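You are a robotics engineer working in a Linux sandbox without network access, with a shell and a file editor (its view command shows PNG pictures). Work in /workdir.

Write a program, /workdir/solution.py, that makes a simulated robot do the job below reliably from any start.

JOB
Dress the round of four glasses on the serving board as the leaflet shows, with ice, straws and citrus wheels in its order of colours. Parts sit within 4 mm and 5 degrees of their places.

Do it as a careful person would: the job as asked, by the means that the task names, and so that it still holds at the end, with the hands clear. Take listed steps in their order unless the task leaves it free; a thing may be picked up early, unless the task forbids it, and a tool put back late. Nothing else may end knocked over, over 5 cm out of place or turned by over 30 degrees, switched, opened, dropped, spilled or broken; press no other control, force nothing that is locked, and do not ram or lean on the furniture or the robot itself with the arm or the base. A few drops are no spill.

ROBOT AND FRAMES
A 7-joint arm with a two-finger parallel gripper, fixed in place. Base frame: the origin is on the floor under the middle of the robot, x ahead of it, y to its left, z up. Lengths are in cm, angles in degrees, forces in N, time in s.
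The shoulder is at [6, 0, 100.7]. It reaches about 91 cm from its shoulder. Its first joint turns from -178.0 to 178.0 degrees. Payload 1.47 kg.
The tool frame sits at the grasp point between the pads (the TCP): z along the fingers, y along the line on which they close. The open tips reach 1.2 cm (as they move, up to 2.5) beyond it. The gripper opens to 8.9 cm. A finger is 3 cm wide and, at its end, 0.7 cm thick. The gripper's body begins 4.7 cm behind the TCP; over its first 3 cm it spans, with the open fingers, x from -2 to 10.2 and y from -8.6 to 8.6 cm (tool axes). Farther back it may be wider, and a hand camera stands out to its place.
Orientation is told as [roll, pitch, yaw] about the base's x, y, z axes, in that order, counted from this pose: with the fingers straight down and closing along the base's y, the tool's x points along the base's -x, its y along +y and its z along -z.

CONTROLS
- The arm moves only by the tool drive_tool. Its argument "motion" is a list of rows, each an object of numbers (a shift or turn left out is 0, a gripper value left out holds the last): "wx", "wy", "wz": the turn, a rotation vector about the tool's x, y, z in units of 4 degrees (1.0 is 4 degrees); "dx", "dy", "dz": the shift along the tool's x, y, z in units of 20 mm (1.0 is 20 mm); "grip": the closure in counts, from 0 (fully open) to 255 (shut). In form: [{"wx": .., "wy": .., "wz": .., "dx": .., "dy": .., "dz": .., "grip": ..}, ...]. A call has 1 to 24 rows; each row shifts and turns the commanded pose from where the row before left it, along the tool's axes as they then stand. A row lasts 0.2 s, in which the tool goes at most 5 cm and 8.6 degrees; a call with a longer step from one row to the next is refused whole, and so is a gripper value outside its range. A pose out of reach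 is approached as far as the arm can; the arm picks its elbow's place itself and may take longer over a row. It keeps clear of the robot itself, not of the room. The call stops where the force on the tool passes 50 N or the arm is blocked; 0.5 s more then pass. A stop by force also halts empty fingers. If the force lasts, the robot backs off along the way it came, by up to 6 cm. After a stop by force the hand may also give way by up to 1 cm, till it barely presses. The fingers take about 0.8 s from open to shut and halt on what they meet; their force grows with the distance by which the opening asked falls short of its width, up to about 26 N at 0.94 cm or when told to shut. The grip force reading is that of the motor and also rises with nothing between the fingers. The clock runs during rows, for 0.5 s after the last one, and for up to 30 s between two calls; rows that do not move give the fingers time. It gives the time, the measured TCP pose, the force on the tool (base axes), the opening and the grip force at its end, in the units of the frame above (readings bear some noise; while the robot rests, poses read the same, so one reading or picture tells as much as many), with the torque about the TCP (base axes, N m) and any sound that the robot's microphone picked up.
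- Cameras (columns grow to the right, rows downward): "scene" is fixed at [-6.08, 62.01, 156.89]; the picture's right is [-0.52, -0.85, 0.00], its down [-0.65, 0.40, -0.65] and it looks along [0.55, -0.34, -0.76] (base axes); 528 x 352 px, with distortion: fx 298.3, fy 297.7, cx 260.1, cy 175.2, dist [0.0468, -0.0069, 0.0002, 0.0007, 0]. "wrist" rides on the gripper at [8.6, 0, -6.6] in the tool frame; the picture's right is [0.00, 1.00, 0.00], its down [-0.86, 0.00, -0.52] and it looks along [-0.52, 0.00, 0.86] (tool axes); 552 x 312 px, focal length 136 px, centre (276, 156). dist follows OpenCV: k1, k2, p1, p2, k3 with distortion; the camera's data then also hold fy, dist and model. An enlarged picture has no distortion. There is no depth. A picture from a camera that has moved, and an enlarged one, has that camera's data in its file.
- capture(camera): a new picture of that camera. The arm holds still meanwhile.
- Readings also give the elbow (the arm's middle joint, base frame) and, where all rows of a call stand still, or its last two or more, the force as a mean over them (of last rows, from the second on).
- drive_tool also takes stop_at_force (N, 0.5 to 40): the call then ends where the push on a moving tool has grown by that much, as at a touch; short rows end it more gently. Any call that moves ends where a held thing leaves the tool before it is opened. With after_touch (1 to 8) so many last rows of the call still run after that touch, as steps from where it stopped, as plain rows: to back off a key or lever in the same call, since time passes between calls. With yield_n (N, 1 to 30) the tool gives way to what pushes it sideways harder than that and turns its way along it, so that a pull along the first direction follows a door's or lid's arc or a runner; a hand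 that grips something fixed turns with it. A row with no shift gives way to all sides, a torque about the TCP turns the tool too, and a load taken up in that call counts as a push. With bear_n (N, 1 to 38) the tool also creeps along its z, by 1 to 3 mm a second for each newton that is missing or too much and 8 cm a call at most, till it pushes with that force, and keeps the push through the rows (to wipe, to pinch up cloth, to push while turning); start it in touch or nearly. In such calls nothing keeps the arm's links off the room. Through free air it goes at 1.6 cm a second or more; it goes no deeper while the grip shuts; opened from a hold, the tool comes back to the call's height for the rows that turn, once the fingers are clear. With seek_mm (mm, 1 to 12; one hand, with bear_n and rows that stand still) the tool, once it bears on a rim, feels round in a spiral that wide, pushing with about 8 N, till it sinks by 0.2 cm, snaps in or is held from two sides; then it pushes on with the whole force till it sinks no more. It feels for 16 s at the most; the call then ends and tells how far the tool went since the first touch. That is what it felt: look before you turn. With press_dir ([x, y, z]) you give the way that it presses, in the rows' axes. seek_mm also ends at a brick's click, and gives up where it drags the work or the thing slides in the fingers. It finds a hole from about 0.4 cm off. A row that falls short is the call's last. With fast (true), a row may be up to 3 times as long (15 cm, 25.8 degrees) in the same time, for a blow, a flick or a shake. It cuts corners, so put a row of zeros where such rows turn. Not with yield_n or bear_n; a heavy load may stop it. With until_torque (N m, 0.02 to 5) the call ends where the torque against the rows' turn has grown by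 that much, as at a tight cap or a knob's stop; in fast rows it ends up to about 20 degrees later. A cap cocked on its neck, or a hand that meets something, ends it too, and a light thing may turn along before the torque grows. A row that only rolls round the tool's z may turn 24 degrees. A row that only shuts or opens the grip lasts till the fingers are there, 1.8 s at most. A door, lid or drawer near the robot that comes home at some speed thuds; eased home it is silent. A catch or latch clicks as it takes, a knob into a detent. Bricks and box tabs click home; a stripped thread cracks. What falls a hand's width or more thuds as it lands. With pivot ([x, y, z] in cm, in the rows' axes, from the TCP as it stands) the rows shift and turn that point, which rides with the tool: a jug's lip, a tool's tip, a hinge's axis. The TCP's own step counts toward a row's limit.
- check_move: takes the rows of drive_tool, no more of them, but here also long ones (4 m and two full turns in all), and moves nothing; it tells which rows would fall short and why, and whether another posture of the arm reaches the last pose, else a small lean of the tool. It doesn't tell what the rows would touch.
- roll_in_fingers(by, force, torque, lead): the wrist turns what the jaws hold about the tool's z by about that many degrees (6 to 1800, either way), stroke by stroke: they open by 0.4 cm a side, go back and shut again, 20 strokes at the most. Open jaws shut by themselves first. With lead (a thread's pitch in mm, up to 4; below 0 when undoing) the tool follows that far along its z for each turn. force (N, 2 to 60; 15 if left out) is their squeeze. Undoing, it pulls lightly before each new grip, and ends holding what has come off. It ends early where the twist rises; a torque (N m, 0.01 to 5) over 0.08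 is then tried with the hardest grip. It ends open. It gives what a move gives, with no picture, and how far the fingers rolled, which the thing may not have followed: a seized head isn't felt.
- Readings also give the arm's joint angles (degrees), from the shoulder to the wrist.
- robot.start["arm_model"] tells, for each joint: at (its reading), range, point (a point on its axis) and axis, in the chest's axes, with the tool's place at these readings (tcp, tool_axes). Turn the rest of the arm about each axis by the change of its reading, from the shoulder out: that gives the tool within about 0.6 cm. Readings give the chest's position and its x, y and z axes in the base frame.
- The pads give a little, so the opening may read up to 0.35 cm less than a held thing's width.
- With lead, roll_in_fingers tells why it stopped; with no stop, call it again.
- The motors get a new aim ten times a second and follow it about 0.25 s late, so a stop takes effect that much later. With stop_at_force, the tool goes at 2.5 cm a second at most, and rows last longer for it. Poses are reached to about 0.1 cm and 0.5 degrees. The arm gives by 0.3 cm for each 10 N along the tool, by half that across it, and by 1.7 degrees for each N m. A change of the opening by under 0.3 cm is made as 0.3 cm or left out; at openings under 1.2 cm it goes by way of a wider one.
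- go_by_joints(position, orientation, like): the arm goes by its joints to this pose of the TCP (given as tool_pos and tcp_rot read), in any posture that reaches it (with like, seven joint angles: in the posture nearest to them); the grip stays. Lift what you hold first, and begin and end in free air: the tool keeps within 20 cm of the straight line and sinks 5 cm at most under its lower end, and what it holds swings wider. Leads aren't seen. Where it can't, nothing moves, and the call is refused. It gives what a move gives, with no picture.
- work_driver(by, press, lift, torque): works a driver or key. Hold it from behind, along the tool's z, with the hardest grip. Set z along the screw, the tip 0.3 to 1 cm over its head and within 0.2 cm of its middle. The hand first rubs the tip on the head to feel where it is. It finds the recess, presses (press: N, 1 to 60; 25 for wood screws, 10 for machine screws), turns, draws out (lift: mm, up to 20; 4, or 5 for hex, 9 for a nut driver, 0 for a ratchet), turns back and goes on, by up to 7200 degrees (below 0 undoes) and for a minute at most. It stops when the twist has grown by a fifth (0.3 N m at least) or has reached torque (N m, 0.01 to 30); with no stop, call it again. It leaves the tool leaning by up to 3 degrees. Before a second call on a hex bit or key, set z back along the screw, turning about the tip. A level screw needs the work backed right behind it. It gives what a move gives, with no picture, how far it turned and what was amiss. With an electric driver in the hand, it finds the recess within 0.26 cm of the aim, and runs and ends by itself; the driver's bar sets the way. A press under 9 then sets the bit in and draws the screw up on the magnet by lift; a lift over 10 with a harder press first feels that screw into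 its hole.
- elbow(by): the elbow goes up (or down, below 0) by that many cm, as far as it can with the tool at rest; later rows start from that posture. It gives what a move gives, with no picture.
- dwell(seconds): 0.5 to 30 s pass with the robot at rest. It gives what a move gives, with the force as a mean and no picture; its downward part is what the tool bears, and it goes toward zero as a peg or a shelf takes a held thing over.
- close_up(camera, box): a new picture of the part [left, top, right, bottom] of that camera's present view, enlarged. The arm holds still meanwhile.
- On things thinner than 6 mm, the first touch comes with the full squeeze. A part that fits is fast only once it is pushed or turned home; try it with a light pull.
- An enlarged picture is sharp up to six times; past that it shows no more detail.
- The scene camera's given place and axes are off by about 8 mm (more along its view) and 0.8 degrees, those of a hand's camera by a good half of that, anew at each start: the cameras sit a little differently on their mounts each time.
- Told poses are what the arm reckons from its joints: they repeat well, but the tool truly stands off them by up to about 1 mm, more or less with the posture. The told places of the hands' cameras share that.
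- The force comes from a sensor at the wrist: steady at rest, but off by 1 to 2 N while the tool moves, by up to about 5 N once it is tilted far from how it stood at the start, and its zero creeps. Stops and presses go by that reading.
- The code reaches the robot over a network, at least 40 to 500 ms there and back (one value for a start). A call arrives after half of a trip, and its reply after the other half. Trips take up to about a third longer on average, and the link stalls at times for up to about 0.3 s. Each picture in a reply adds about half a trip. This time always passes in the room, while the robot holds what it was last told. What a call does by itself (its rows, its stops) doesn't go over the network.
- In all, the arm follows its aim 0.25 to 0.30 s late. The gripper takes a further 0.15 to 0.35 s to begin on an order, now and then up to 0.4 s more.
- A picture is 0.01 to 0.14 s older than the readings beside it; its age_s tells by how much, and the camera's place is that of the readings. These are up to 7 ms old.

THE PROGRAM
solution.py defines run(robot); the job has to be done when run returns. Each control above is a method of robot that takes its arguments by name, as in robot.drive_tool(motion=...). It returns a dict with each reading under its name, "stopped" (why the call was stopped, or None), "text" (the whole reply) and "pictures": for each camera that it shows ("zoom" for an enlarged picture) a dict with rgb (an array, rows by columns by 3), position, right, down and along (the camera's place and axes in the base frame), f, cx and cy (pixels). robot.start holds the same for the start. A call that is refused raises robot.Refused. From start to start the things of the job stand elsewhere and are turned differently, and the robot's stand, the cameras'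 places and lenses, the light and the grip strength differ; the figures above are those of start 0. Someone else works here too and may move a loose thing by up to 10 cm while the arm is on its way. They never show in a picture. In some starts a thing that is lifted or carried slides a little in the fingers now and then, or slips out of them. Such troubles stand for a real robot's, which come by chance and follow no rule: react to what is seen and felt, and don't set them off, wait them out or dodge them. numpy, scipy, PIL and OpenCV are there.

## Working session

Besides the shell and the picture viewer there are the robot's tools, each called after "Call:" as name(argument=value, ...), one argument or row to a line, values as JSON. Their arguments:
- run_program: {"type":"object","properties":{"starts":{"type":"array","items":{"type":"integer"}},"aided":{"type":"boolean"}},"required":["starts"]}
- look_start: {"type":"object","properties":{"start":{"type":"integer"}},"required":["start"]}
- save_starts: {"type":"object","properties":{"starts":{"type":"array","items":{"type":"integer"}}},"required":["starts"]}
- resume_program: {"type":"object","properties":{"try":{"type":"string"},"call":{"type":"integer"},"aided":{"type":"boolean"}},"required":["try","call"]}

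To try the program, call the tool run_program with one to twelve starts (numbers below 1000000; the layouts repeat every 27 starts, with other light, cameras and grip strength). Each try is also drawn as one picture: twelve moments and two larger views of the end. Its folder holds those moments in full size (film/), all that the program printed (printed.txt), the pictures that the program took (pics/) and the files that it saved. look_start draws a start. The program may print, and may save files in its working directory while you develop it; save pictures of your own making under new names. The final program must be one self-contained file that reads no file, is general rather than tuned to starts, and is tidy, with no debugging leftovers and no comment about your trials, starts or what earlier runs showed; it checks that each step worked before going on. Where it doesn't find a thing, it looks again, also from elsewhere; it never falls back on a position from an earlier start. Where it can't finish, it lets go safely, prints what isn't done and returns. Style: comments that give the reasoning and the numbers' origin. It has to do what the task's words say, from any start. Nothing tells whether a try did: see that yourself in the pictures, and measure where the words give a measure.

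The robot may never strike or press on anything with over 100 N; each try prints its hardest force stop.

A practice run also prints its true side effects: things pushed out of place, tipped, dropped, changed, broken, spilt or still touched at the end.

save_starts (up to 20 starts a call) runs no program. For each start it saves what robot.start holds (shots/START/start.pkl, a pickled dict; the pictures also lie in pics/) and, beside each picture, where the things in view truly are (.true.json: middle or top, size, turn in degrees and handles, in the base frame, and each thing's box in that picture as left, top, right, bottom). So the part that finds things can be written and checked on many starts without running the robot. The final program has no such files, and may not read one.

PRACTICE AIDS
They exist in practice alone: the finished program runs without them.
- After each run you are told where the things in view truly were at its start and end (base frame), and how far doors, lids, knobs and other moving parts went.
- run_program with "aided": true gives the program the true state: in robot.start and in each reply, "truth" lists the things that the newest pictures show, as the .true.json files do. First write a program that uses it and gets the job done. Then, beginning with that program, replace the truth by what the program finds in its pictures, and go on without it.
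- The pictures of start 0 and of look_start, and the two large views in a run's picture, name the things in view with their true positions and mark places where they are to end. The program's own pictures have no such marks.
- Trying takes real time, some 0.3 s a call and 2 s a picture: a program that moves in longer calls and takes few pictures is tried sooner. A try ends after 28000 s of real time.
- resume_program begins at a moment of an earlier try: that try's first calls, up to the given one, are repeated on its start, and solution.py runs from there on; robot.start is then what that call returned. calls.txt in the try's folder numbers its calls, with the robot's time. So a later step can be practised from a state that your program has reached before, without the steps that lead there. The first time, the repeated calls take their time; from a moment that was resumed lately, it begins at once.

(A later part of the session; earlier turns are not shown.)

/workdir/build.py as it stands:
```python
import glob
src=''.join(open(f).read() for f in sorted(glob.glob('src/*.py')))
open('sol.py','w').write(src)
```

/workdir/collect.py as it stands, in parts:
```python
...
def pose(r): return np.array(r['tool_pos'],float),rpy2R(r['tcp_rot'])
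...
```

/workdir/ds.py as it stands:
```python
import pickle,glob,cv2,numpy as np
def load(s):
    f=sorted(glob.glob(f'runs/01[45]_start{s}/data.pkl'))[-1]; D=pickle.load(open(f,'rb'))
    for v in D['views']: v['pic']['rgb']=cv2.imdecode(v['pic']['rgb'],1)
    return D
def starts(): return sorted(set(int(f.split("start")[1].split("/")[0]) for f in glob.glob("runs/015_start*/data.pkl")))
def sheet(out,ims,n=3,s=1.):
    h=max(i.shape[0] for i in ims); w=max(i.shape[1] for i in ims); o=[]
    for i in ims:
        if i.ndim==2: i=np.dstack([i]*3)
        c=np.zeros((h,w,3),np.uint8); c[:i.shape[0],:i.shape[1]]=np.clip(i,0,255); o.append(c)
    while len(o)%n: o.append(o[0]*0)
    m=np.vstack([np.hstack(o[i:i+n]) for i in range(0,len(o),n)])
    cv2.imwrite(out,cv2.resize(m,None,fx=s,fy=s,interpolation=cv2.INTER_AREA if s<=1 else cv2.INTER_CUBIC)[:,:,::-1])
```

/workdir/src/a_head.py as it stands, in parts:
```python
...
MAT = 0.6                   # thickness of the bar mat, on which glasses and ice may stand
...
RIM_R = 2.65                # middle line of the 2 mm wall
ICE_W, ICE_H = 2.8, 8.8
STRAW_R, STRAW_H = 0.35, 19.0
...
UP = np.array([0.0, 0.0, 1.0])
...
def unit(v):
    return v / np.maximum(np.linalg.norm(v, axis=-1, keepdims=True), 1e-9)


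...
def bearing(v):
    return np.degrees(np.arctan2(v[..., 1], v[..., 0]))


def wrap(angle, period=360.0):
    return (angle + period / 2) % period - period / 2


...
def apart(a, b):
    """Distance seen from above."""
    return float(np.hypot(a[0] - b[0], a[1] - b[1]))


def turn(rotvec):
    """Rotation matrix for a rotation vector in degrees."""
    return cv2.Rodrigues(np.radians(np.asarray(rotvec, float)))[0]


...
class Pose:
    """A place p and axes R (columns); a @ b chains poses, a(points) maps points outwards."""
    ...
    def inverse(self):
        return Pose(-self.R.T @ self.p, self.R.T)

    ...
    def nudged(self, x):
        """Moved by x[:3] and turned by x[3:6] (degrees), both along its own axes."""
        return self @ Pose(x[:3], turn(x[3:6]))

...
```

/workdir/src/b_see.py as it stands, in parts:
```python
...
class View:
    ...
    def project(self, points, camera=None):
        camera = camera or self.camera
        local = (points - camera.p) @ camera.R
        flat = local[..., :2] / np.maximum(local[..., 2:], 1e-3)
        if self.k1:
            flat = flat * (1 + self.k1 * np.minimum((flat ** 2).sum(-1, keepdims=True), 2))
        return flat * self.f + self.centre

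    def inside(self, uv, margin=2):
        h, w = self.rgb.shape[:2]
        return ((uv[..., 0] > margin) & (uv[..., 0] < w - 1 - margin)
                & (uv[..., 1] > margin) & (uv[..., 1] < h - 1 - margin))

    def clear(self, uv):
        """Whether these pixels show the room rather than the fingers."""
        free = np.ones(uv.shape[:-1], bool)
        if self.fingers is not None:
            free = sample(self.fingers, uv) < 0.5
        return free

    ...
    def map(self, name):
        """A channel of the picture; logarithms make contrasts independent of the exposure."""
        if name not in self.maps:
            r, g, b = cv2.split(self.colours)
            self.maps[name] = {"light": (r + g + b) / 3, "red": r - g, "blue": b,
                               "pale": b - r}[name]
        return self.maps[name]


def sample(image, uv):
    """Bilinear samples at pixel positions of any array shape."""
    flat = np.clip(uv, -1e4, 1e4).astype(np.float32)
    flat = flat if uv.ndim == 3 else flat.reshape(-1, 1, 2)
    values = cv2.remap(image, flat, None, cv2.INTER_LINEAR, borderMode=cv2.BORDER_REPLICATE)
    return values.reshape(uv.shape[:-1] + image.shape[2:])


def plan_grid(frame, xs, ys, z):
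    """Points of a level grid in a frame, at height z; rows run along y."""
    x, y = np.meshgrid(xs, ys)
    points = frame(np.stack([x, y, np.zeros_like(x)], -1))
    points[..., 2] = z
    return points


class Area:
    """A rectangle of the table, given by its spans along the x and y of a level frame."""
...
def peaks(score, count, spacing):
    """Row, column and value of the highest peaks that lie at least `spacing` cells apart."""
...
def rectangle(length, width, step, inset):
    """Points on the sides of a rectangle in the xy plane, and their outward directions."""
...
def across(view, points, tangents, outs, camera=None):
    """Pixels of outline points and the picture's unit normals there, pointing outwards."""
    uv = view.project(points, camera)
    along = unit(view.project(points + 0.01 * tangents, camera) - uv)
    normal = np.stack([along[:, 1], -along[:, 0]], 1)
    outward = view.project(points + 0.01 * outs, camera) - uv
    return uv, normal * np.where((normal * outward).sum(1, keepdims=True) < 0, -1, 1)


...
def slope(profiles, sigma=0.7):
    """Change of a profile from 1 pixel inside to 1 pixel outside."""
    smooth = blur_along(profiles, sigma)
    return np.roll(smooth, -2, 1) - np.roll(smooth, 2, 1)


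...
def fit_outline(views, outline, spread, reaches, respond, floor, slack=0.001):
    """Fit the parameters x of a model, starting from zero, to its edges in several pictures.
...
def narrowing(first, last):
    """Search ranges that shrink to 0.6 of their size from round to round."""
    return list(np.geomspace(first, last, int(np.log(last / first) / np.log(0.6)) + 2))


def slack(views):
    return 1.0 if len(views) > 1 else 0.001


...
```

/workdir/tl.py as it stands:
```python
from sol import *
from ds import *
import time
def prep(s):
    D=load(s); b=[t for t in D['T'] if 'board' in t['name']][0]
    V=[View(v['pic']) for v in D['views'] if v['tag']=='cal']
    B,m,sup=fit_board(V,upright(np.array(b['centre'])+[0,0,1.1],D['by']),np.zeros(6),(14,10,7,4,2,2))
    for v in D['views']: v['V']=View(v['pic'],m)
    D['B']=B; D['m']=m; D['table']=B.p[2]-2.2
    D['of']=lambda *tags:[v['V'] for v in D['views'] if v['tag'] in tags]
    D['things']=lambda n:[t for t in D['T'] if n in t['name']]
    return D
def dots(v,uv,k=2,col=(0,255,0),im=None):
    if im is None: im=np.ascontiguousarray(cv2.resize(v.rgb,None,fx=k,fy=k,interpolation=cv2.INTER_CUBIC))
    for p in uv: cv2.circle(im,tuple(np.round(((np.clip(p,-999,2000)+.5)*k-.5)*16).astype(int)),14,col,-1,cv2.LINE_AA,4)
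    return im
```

View /workdir/v/a.png

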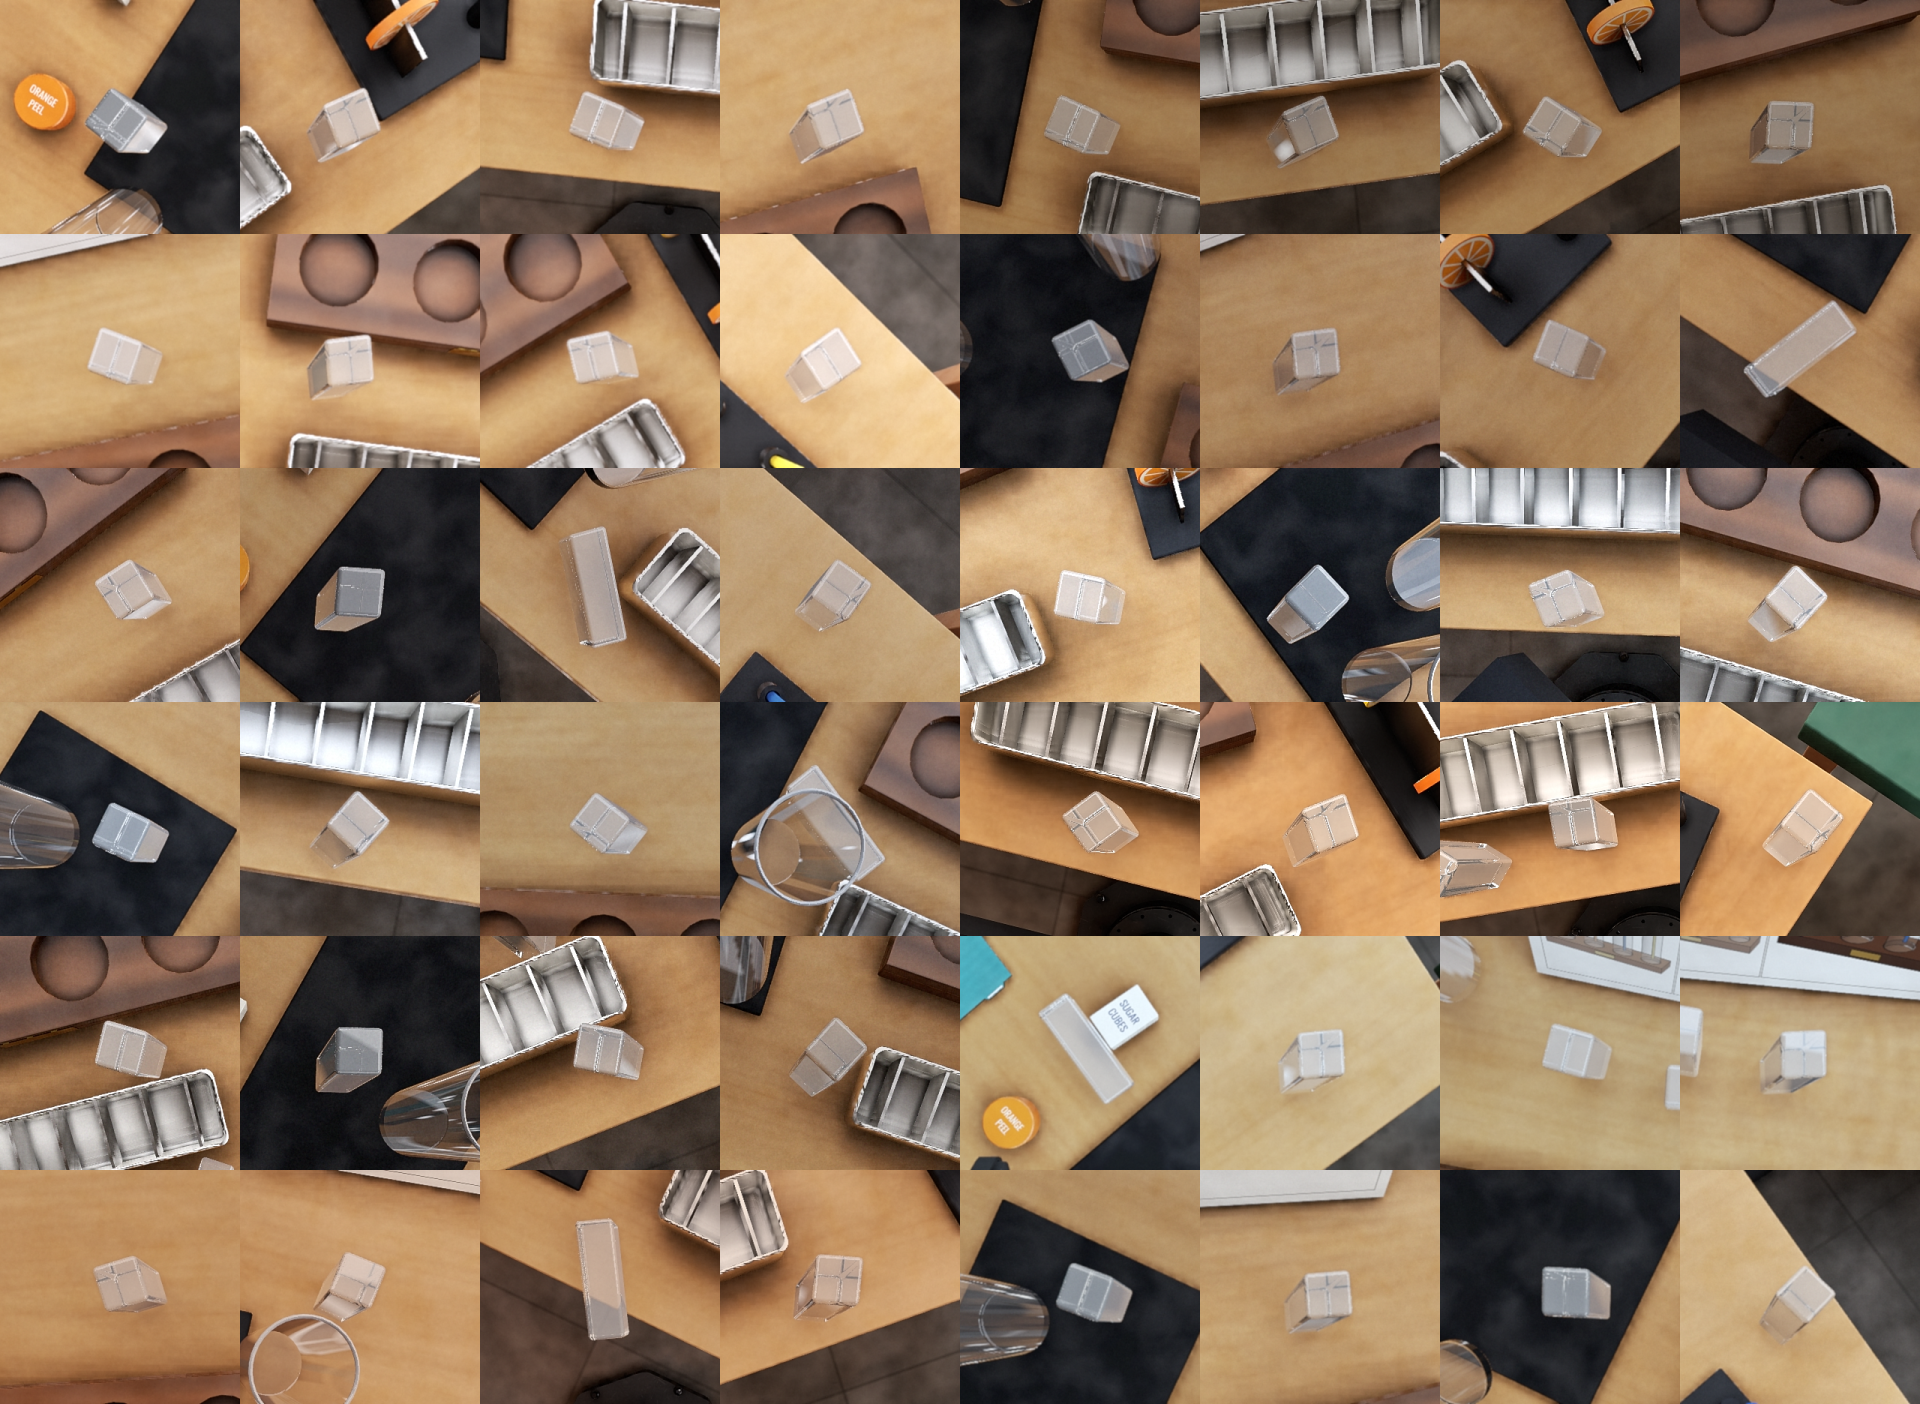

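```bash
cd /workdir && cat > src/d_ice.py <<'E'


# ---------------------------------------------------------------------------------------------
# Ice blocks: a pose is that of the middle of an end face, with z along the block and out of it
# ---------------------------------------------------------------------------------------------
def block_edges(step):
    """Points on the block's 12 edges, with the normals of the two faces that meet there."""
    half = np.array([ICE_W, ICE_W, ICE_H]) / 2
    points, first, second = [], [], []
    for a, b, c in (0, 1, 2), (0, 2, 1), (1, 2, 0):
        for sign_a, sign_b in itertools.product((-1, 1), repeat=2):
            # The corners are rounded, so the points keep 4 mm from them.
            for t in np.linspace(-1, 1, int(2 * half[c] / step) + 1) * (half[c] - 0.4):
                one, two = np.eye(3)[a] * sign_a, np.eye(3)[b] * sign_b
                points.append((one + two) * (half - ICE_ROUNDING) + np.eye(3)[c] * t - UP * half)
                first.append(one)
                second.append(two)
    return np.array(points), np.array(first), np.array(second)


def block_outline(view, edges, pose):
    """Pixels and normals of the edge points, and which of them lie on the silhouette."""
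    points, first, second = pose(edges[0]), edges[1] @ pose.R.T, edges[2] @ pose.R.T
    sight = unit(view.camera.p - points)
    facing_one, facing_two = (sight * first).sum(-1), (sight * second).sum(-1)
    tangent = np.cross(first, second)
    out = unit(np.cross(tangent, sight))
    out *= np.sign((out * (first + second)).sum(-1, keepdims=True))
    uv, normal = across(view, points + ICE_ROUNDING * out, tangent, out)
    return uv, normal, facing_one * facing_two < 0


def resting_block(middle, yaw, lying):
    """The pose of a block whose middle is at this point (or at each of an array of points)."""
    axes = turn(UP * yaw) @ turn([0, 90 * lying, 0])
    return Pose(middle + axes[:, 2] * ICE_H / 2, axes)


def spot_ice(views, area, table):
    """Scores and rough poses of blocks: on wood and mat, their outline is brighter in blue."""
    cell, edges, found = 0.4, block_edges(1.4), []
    rises = [np.dstack(np.gradient(cv2.GaussianBlur(view.map("blue"), (0, 0), view.f / 170))[::-1])
             for view in views]
    for lying in False, True:
        grid = area.grid(cell, table + MAT / 3 + (ICE_W if lying else ICE_H) / 2)
        # Only places whose middle is paler than its surroundings in most views are tried.
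        votes, count = np.zeros((2,) + grid.shape[:2])
        for view in views:
            uv = view.project(grid)
            blue = sample(view.map("blue"), uv)
            darkest = cv2.blur(cv2.erode(blue, np.ones((15, 15))), (3, 3))
            votes += view.inside(uv) * (cv2.blur(blue, (3, 3)) > darkest + 0.15)
            count += view.inside(uv)
        tried = (votes > 0.7 * count) & (count > 0)
        middles = grid[tried][:, None]
        yaws = np.arange(0, 180 if lying else 90, 10.0)
        scores = np.zeros(grid.shape[:2] + yaws.shape)
        for k, yaw in enumerate(yaws):
            total, shares = np.zeros((2, len(middles)))
            for view, rise in zip(views, rises):
                near = view.inside(view.project(middles[:, 0]))
                if not near.any():
                    continue
                uv, normal, rim = block_outline(view, edges, resting_block(middles[near], yaw, lying))
                slopes = sample(rise, uv)
                match = -(slopes * normal).sum(-1) / (np.linalg.norm(slopes, axis=-1) + 0.015)
                use = rim & view.inside(uv)
                total[near] += (np.maximum(match, 0) ** 2 * use).sum(1) / rim.sum(1)
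                shares[near] += use.sum(1) / rim.sum(1)
            scores[tried, k] = total / (np.maximum(shares, 1) + 0.3)
        found += [(value, resting_block(grid[row, col], yaws[scores[row, col].argmax()], lying))
                  for row, col, value in peaks(scores.max(2), 6, 3.5 / cell)]
    return sorted(found, key=lambda entry: -entry[0])


def fit_ice(views, pose, spread, reach):
    """Fit the silhouette.  `spread` has three shifts and three turns about the block's middle."""
    edges = block_edges(0.35)
    end = Pose(UP * ICE_H / 2)
    middle = pose @ end.inverse()

    def outline(x, view):
        return block_outline(view, edges, middle.nudged(x) @ end)

    def respond(view, uv):
        return -slope(sample(view.map("blue"), uv))

    x, support = fit_outline(views, outline, spread, narrowing(reach, 2), respond, 0.04, slack(views))
    return middle.nudged(x) @ end, support
E
python3 - <<'E'
s=open('src/b_see.py').read()
s=s.replace('''    normal = np.stack([along[:, 1], -along[:, 0]], 1)''','''    normal = along[..., ::-1] * [1, -1]''').replace("(normal * outward).sum(1, keepdims=True)","(normal * outward).sum(-1, keepdims=True)")
open('src/b_see.py','w').write(s)
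s=open('src/a_head.py').read()
s=s.replace("ICE_W, ICE_H = 2.8, 8.8","ICE_W, ICE_H, ICE_ROUNDING = 2.8, 8.8, 0.2")
open('src/a_head.py','w').write(s)
E
cat > t7.py <<'E'
from tl import *
for s in starts():
    D=prep(s); t0=time.time(); G=D['things']('ice b')
    c=spot_ice(D['of']('survey'),Area(D['B'],(-58,48),(-34,36)),D['table'])
    mid=lambda p:p([0,0,-4.4])
    print(s,'%.1fs'%(time.time()-t0),' '.join('%s%.2f/%.1f'%('L' if p.tilt>45 else '',v,min(apart(mid(p),g['centre']) for g in G)) for v,p in c[:8]))
    o=''
    for g in G:
        v,p=[q for q in c if apart(mid(q[1]),g['centre'])<3][0]
        V=[w['V'] for w in D['views'] if 'ice' in w['tag'] and apart(w['X'],g['centre'])<.1][:2]
        P,sup=fit_ice(V,p,[1,1,1,5,5,15],14)
        o+='  %s t%.0f/%d y%.0f %s'%(np.round(mid(P)-g['centre'],2),P.tilt,g['tilt'],wrap((P.yaw if P.tilt<45 else bearing(P.axis))-g['yaw'],90),np.round(sup,2))
    print(o)
E
python3 build.py; python3 t7.py | sed 's/  */ /g'
```

```text
0 28.6s 0.66/0.4 0.60/0.2 0.58/0.3 0.42/0.4 L0.41/2.9 0.40/29.0 L0.37/14.7 L0.37/14.1
 [0.23 0.02 0.03] t1/0 y1 [0.78 1. ] [ 0.07 -0.14 -0.03] t0/0 y-0 [0.91 0.97] [ 0.15 -0.09 -0.06] t0/0 y-0 [0.85 0.85] [ 0.38 -0.25 -0.79] t1/0 y0 [0.66 0.74]
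1 35.5s 0.64/0.1 0.60/0.1 0.60/0.1 0.59/0.1 L0.53/26.6 L0.46/23.2 L0.44/25.0 0.40/19.9
 [ 0.3 -0.42 -1.22] t3/0 y-1 [0.85 0.72] [ 0.06 -0.07 -0.2 ] t0/0 y0 [0.97 0.88] [ 0.04 -0.05 -0.13] t0/0 y1 [0.9 0.94] [ 0.02 -0.28 -0.7 ] t1/0 y-1 [0.89 0.66]
2 31.2s 0.62/0.1 0.61/0.2 L0.39/11.2 0.39/0.2 0.38/25.7 0.36/23.7 0.36/36.9 L0.36/34.8Traceback (most recent call last):
  File "/workdir/t7.py", line 9, in <module>
    v,p=[q for q in c if apart(mid(q[1]),g['centre'])<3][0]
        ~~~~~~~~~~~~~~~~~~~~~~~~~~~~~~~~~~~~~~~~~~~~~~~~^^^
IndexError: list index out of range
```

```bash
cd /workdir && cat > t8.py <<'E'
from tl import *
ims=[]
for s in (1,2,9,12,16,17):
    D=prep(s); A=Area(D['B'],(-58,48),(-34,36)); V=D['of']('survey')
    g=plan_grid(D['B'],np.arange(-15,15,.5),np.r_[np.arange(6,9,.5),np.arange(-9,-6,.5)],74)
    wood=np.median(sample(V[3].colours,V[3].project(g)).reshape(-1,3),0); print(s,np.round(wood,2),np.round(np.diff(wood),2))
    v=V[2]; c=v.colours-wood
    pale=(c[...,2]-c[...,0])/(wood[0]-wood[2])
    icy=(pale>.25)&(c[...,2]>-.1)&(v.map('red')>-.15)
    ims+=[v.rgb,pale*255,icy*255.]
sheet('v/a.png',ims,3,1)
E
python3 t8.py
```

```text
1 [5.11 4.84 4.47] [-0.27 -0.37]
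2 [5.44 5.26 4.96] [-0.17 -0.3 ]
9 [5.5  5.34 5.07] [-0.16 -0.27]
12 [5.34 5.04 4.64] [-0.3 -0.4]
16 [5.33 5.18 4.91] [-0.15 -0.28]
17 [5.28 5.02 4.74] [-0.27 -0.27]
```

View /workdir/v/a.png

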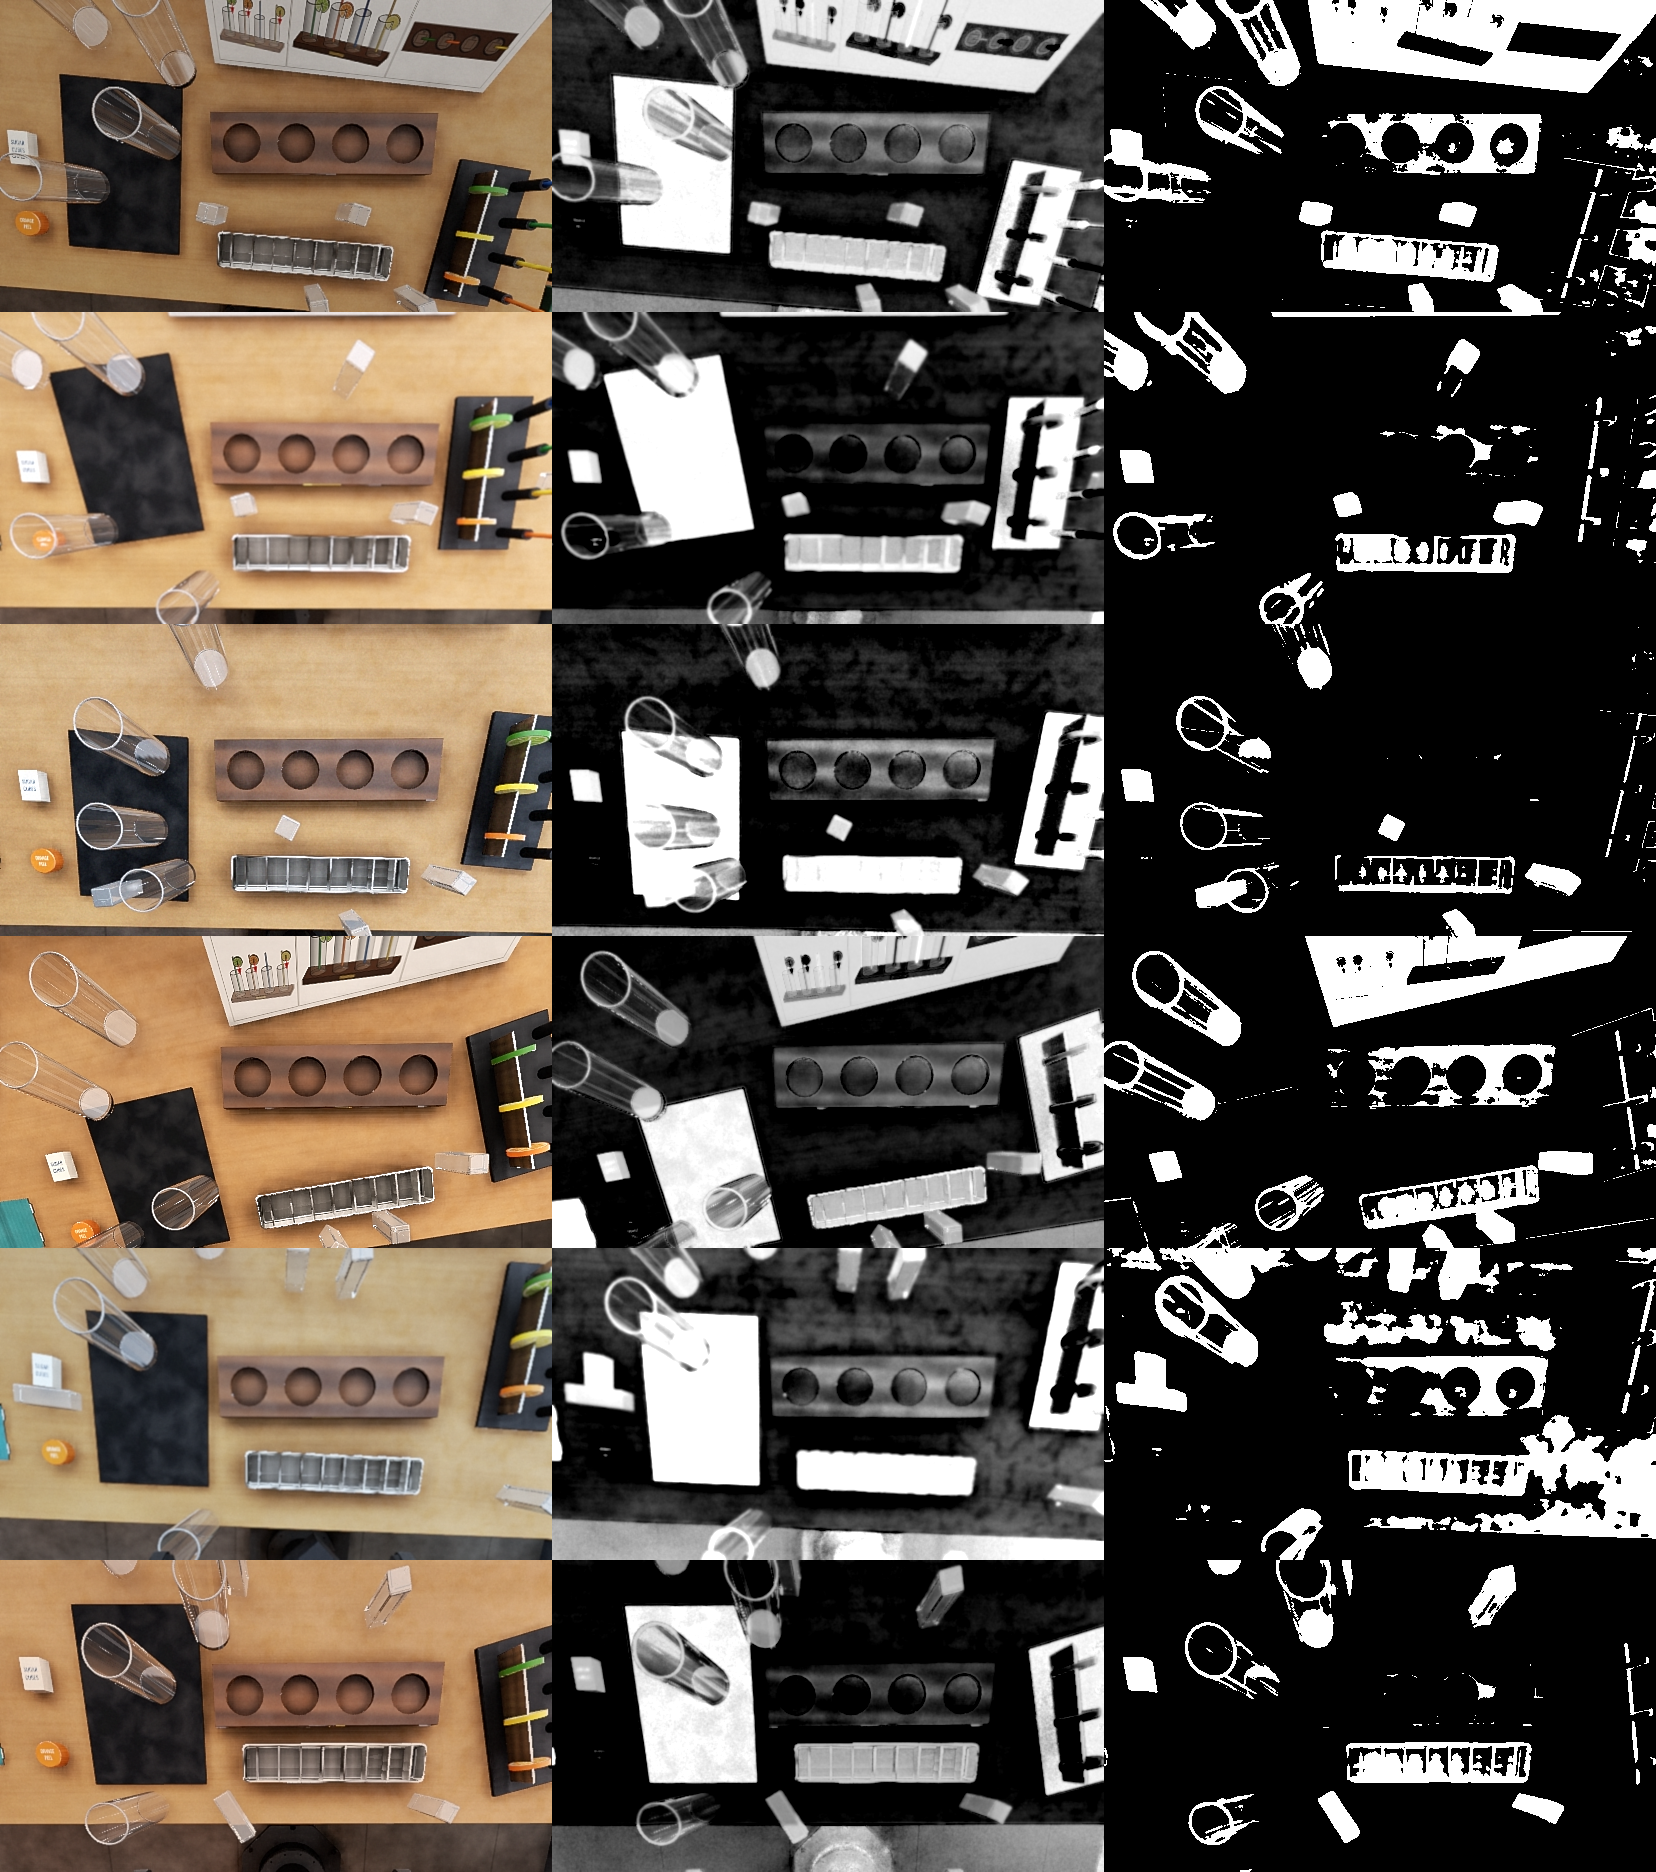

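```bash
cd /workdir && python3 - <<'E'
s=open('src/b_see.py').read()
s=s.replace('''"pale": b - r}''','''"pale": b - r, "icy": b - r / 2}''')
open('src/b_see.py','w').write(s)
s=open('src/d_ice.py').read()
a=s.index('def spot_ice'); b=s.index('def fit_ice')
s=s[:a]+'''def spot_ice(views, area, table):
    """Scores and poses of blocks, best first.  Against wood and mat, ice is bright and bluish."""
    cell, found = 0.25, []
    for lying in False, True:
        height, length = (ICE_W, ICE_H) if lying else (ICE_H, ICE_W)
        grid = area.grid(cell, table + MAT / 3 + height)
        # At the height of the upper face, that face's edges fall together in all views.
        rise, count = np.zeros((2,) + grid.shape[:2], np.float32), 0
        for view in views:
            uv = view.project(grid)
            seen = view.inside(uv) & view.clear(uv)
            slopes = np.gradient(cv2.GaussianBlur(sample(view.map("icy"), uv), (0, 0), 1.0))
            rise += slopes / (np.hypot(*slopes) + 0.015) * seen
            count = count + seen
        rise /= np.maximum(count, 1) + 0.3
        yaws, scores = np.arange(0, 180 if lying else 90, 7.5), []
        points, outs = rectangle(length, ICE_W, cell, 0.3)
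        for yaw in yaws:
            kernels, axes = np.zeros((2, 45, 45), np.float32), turn(UP * yaw)
            cols, rows = (np.round(points @ axes.T / cell).astype(int) + 22).T[:2]
            for k in range(2):
                np.add.at(kernels[k], (rows, cols), -(outs @ axes.T)[:, 1 - k] / len(points))
            scores.append(sum(cv2.filter2D(rise[k], -1, kernels[k]) for k in range(2)))
        for row, col, value in peaks(np.max(scores, 0), 10, 3 / cell):
            middle = grid[row, col] - UP * height / 2
            seeing = [view for view in views if view.inside(view.project(middle))]
            if value < 0.15 or not seeing:
                continue
            yaw = area.frame.yaw + yaws[np.argmax([score[row, col] for score in scores])]
            spread = [0.2, 1, 1, 15, 0.1, 0.1] if lying else [1, 1, 0.2, 0.1, 0.1, 15]
            pose, support = fit_ice(seeing, resting_block(middle, yaw, lying), spread, 4)
            found.append((np.nansum(support) / (np.sum(support >= 0) + 0.3), pose))
    return sorted(found, key=lambda entry: -entry[0])


'''+s[b:]
s=s.replace('-slope(sample(view.map("blue"), uv))','-slope(sample(view.map("icy"), uv))').replace("narrowing(reach, 2), respond, 0.04","narrowing(reach, 2), respond, 0.025")
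s=s.replace('''"""The pose of a block whose middle is at this point (or at each of an array of points)."""''','''"""The pose of a block that stands or lies with its middle at this point."""''')
open('src/d_ice.py','w').write(s)
E
sed -i 's/        v,p=\[q for q in c if apart(mid(q\[1\]),g\[.centre.\])<3\]\[0\]/        v,p=([q for q in c if apart(mid(q[1]),g["centre"])<2]+[(0,None)])[0]\n        if p is None: o+=" MISS"; continue/' t7.py
python3 build.py; python3 t7.py | sed 's/  */ /g'
```

```text
0 3.2s 0.89/0.3 0.84/0.1 0.83/0.2 0.77/0.2 L0.52/10.4 L0.50/14.4 L0.50/13.1 L0.46/9.9
 [0.2 0.03 0.03] t0/0 y1 [0.81 1. ] [ 0.07 -0.14 -0.07] t0/0 y-0 [0.94 0.97] [ 0.16 -0.09 -0.04] t0/0 y-0 [0.88 0.88] [ 0.2 -0.16 -0.27] t0/0 y2 [0.77 0.7 ]
1 5.1s 0.93/0.1 0.87/0.1 0.82/0.1 L0.65/21.9 L0.57/23.2 0.57/36.0 L0.40/26.5 0.37/33.6
 [ 0.1 -0.15 -0.54] t1/0 y-1 [1. 0.72] [ 0.07 -0.06 -0.22] t0/0 y0 [0.97 0.91] MISS [ 0.08 0.02 -0.57] t0/0 y-1 [0.91 0.77]
2 3.6s 0.89/0.1 0.88/0.0 0.63/0.1 0.59/0.9 0.56/7.7 0.50/35.1 L0.45/17.0 L0.41/43.9
 [ 0.02 0.01 -0.1 ] t0/0 y-0 [0.91 0.85] [ 0.04 0.05 -0.08] t0/0 y-2 [0.78 0.76] [ 0.02 0.01 -0.03] t0/0 y-1 [0.85 0.98] [ 0.07 0. -0.08] t0/0 y0 [0.79 0.9 ]
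6 2.3s 0.90/0.2 L0.89/0.4 0.80/0.1 0.71/0.1 L0.53/18.6 0.41/17.3 0.37/17.6 L0.33/14.1
 [ 0.06 -0.1 0.04] t0/0 y0 [1. 0.84] [ 0.21 -0.37 -0.89] t1/0 y1 [0.59 0.83] [-0.01 -0.16 -0.15] t0/0 y-0 [0.98 0.95] [ 0.11 -0. 0.08] t91/90 y0 [1. 0.99]
8 3.8s 0.90/0.1 0.90/0.1 L0.89/0.1 0.76/1.1 0.56/26.0 0.50/31.4 L0.40/11.1 0.38/15.1
 [ 0. 0.06 -0.29] t0/0 y1 [0.9 0.97] [-0.07 0.02 -0.09] t0/0 y1 [1. 1.] [ 0.03 -0. -0.2 ] t90/90 y-12 [0.9 0.91] [-0.22 -0.27 -1.03] t2/0 y-1 [1. 0.84]
9 3.4s 0.91/0.2 0.90/0.2 0.87/0.2 0.80/0.7 L0.50/11.6 L0.50/7.1 L0.49/14.9 L0.42/2.6
 [-0.19 0.09 -0.09] t0/0 y0 [0.94 0.8 ] [-0.1 -0.07 -0.11] t0/0 y1 [0.98 1. ] [-0.27 0.08 -0.2 ] t1/0 y1 [0.91 0.91] [-0.14 0.07 -0.11] t0/0 y1 [1. 0.91]
11 2.8s 0.91/0.3 0.87/0.1 L0.85/0.1 0.69/0.1 L0.50/9.3 L0.46/8.4 L0.42/2.0 L0.39/20.9
 [-0.07 0.01 -0.3 ] t0/0 y-0 [0.97 1. ] [-0.08 -0. -0.23] t0/0 y2 [0.97 0.9 ] [-0.12 0.12 -0.5 ] t0/0 y-1 [0.94 0.99] [-0.13 0.01 -0.25] t90/90 y0 [1. 0.73]
12 4.5s 0.90/0.1 0.88/0.1 0.83/0.1 0.73/0.1 0.59/36.1 0.54/34.9 L0.53/53.0 L0.48/2.9
 [ 0.06 0.04 -0.45] t0/0 y0 [1. 0.89] [-0.02 -0.03 -0.35] t0/0 y-1 [0.94 0.73] [ 0.04 0. -0.43] t0/0 y-2 [0.95 0.9 ] [-0.19 -0.22 -0.99] t1/0 y-1 [0.85 0.84]
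13 2.9s 0.91/0.2 0.87/0.2 0.80/0.2 0.77/0.1 L0.55/13.7 L0.52/8.3 L0.51/15.6 L0.51/12.2
 [ 0.08 0.05 -0.27] t0/0 y0 [1. 1.] [ 0.06 0.03 -0.2 ] t0/0 y0 [1. 1.] [ 0.07 0.07 -0.23] t0/0 y0 [0.89 0.98] [ 0.07 0.1 -0.35] t0/0 y-0 [1. 0.94]
16 3.4s 0.80/0.1 0.80/0.0 L0.76/0.0 0.68/0.1 0.51/21.4 0.51/21.0 L0.49/30.3 L0.48/36.8
 [-0.05 -0.02 -0.2 ] t90/90 y-1 [1. 0.49] [ 0.29 -0.32 -1. ] t3/0 y-0 [0.7 0.75] [-0.1 0.01 -0.14] t0/0 y-0 [1. 0.98] [-0.04 -0. -0.18] t0/0 y-1 [0.77 0.94]
17 2.7s L0.92/0.2 0.90/0.1 0.84/0.1 0.70/0.1 L0.56/9.2 L0.55/13.8 L0.51/15.4 0.51/17.0
 [ 0.23 -0.1 -0.71] t1/0 y0 [0.72 0.82] [ 0.06 0.12 -0.35] t0/0 y-1 [0.99 0.82] [ 0.08 -0.01 -0.08] t90/90 y-0 [0.98 0.82] [ 0.01 -0.04 -0.06] t0/0 y-1 [0.85 0.88]
19 2.3s 0.92/0.7 0.86/0.2 0.77/0.2 0.60/0.2 0.40/24.2 L0.38/33.5 L0.35/19.4 L0.34/20.5
 [ 0.03 -0.11 0.2 ] t0/0 y-1 [1. 1.] [ 0.09 -0.21 -0.19] t0/0 y-1 [0.75 0.93] [ 0.08 -0.12 0.09] t0/0 y-0 [0.99 0.98] [ 0.12 -0.22 -0.69] t1/0 y0 [0.95 0.56]
```

```bash
cd /workdir && cat > t9.py <<'E'
from tl import *
ims=[]
for s,i in ((1,0),(6,1),(8,3),(12,3),(16,1),(17,0),(19,3),(13,3)):
    D=prep(s); g=D['things']('ice b')[i]
    V=[w['V'] for w in D['views'] if 'ice' in w['tag'] and apart(w['X'],g['centre'])<.1][:2]
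    P0=resting_block(np.array(g['centre'])+D['B'].p-np.array(D['things']('board')[0]['centre'])-[0,0,1.1],g['yaw'],False)
    P,sup=fit_ice(V,P0,[1,1,1,5,5,15],14)
    print(s,np.round(P.p-P0.p,2),sup)
    for v in V:
        uv,n,use=block_outline(v,block_edges(.5),P0); im=dots(v,uv[use],3)
        uv2,n,use=block_outline(v,block_edges(.5),P); im=dots(v,uv2[use],3,(255,0,0),im)
        c=(uv.mean(0)*3).astype(int); ims.append(im[max(0,c[1]-220):c[1]+220,c[0]-220:c[0]+220])
sheet('v/a.png',ims,4,1)
E
python3 t9.py
```

```text
1 [ 0.03 -0.04 -0.52] [1.         0.71590909]
6 [ 0.07 -0.34 -0.87] [0.59090909 0.836891  ]
8 [-0.19 -0.17 -0.97] [1.         0.82419482]
12 [-0.13 -0.06 -0.87] [0.85227273 0.84090909]
16 [ 0.04 -0.19 -0.91] [0.70454545 0.75      ]
17 [ 0.08 -0.13 -0.63] [0.71590909 0.82344619]
19 [-0.01 -0.12 -0.64] [0.95454545 0.55544095]
13 [ 0.07  0.05 -0.2 ] [1.         0.94318182]
```

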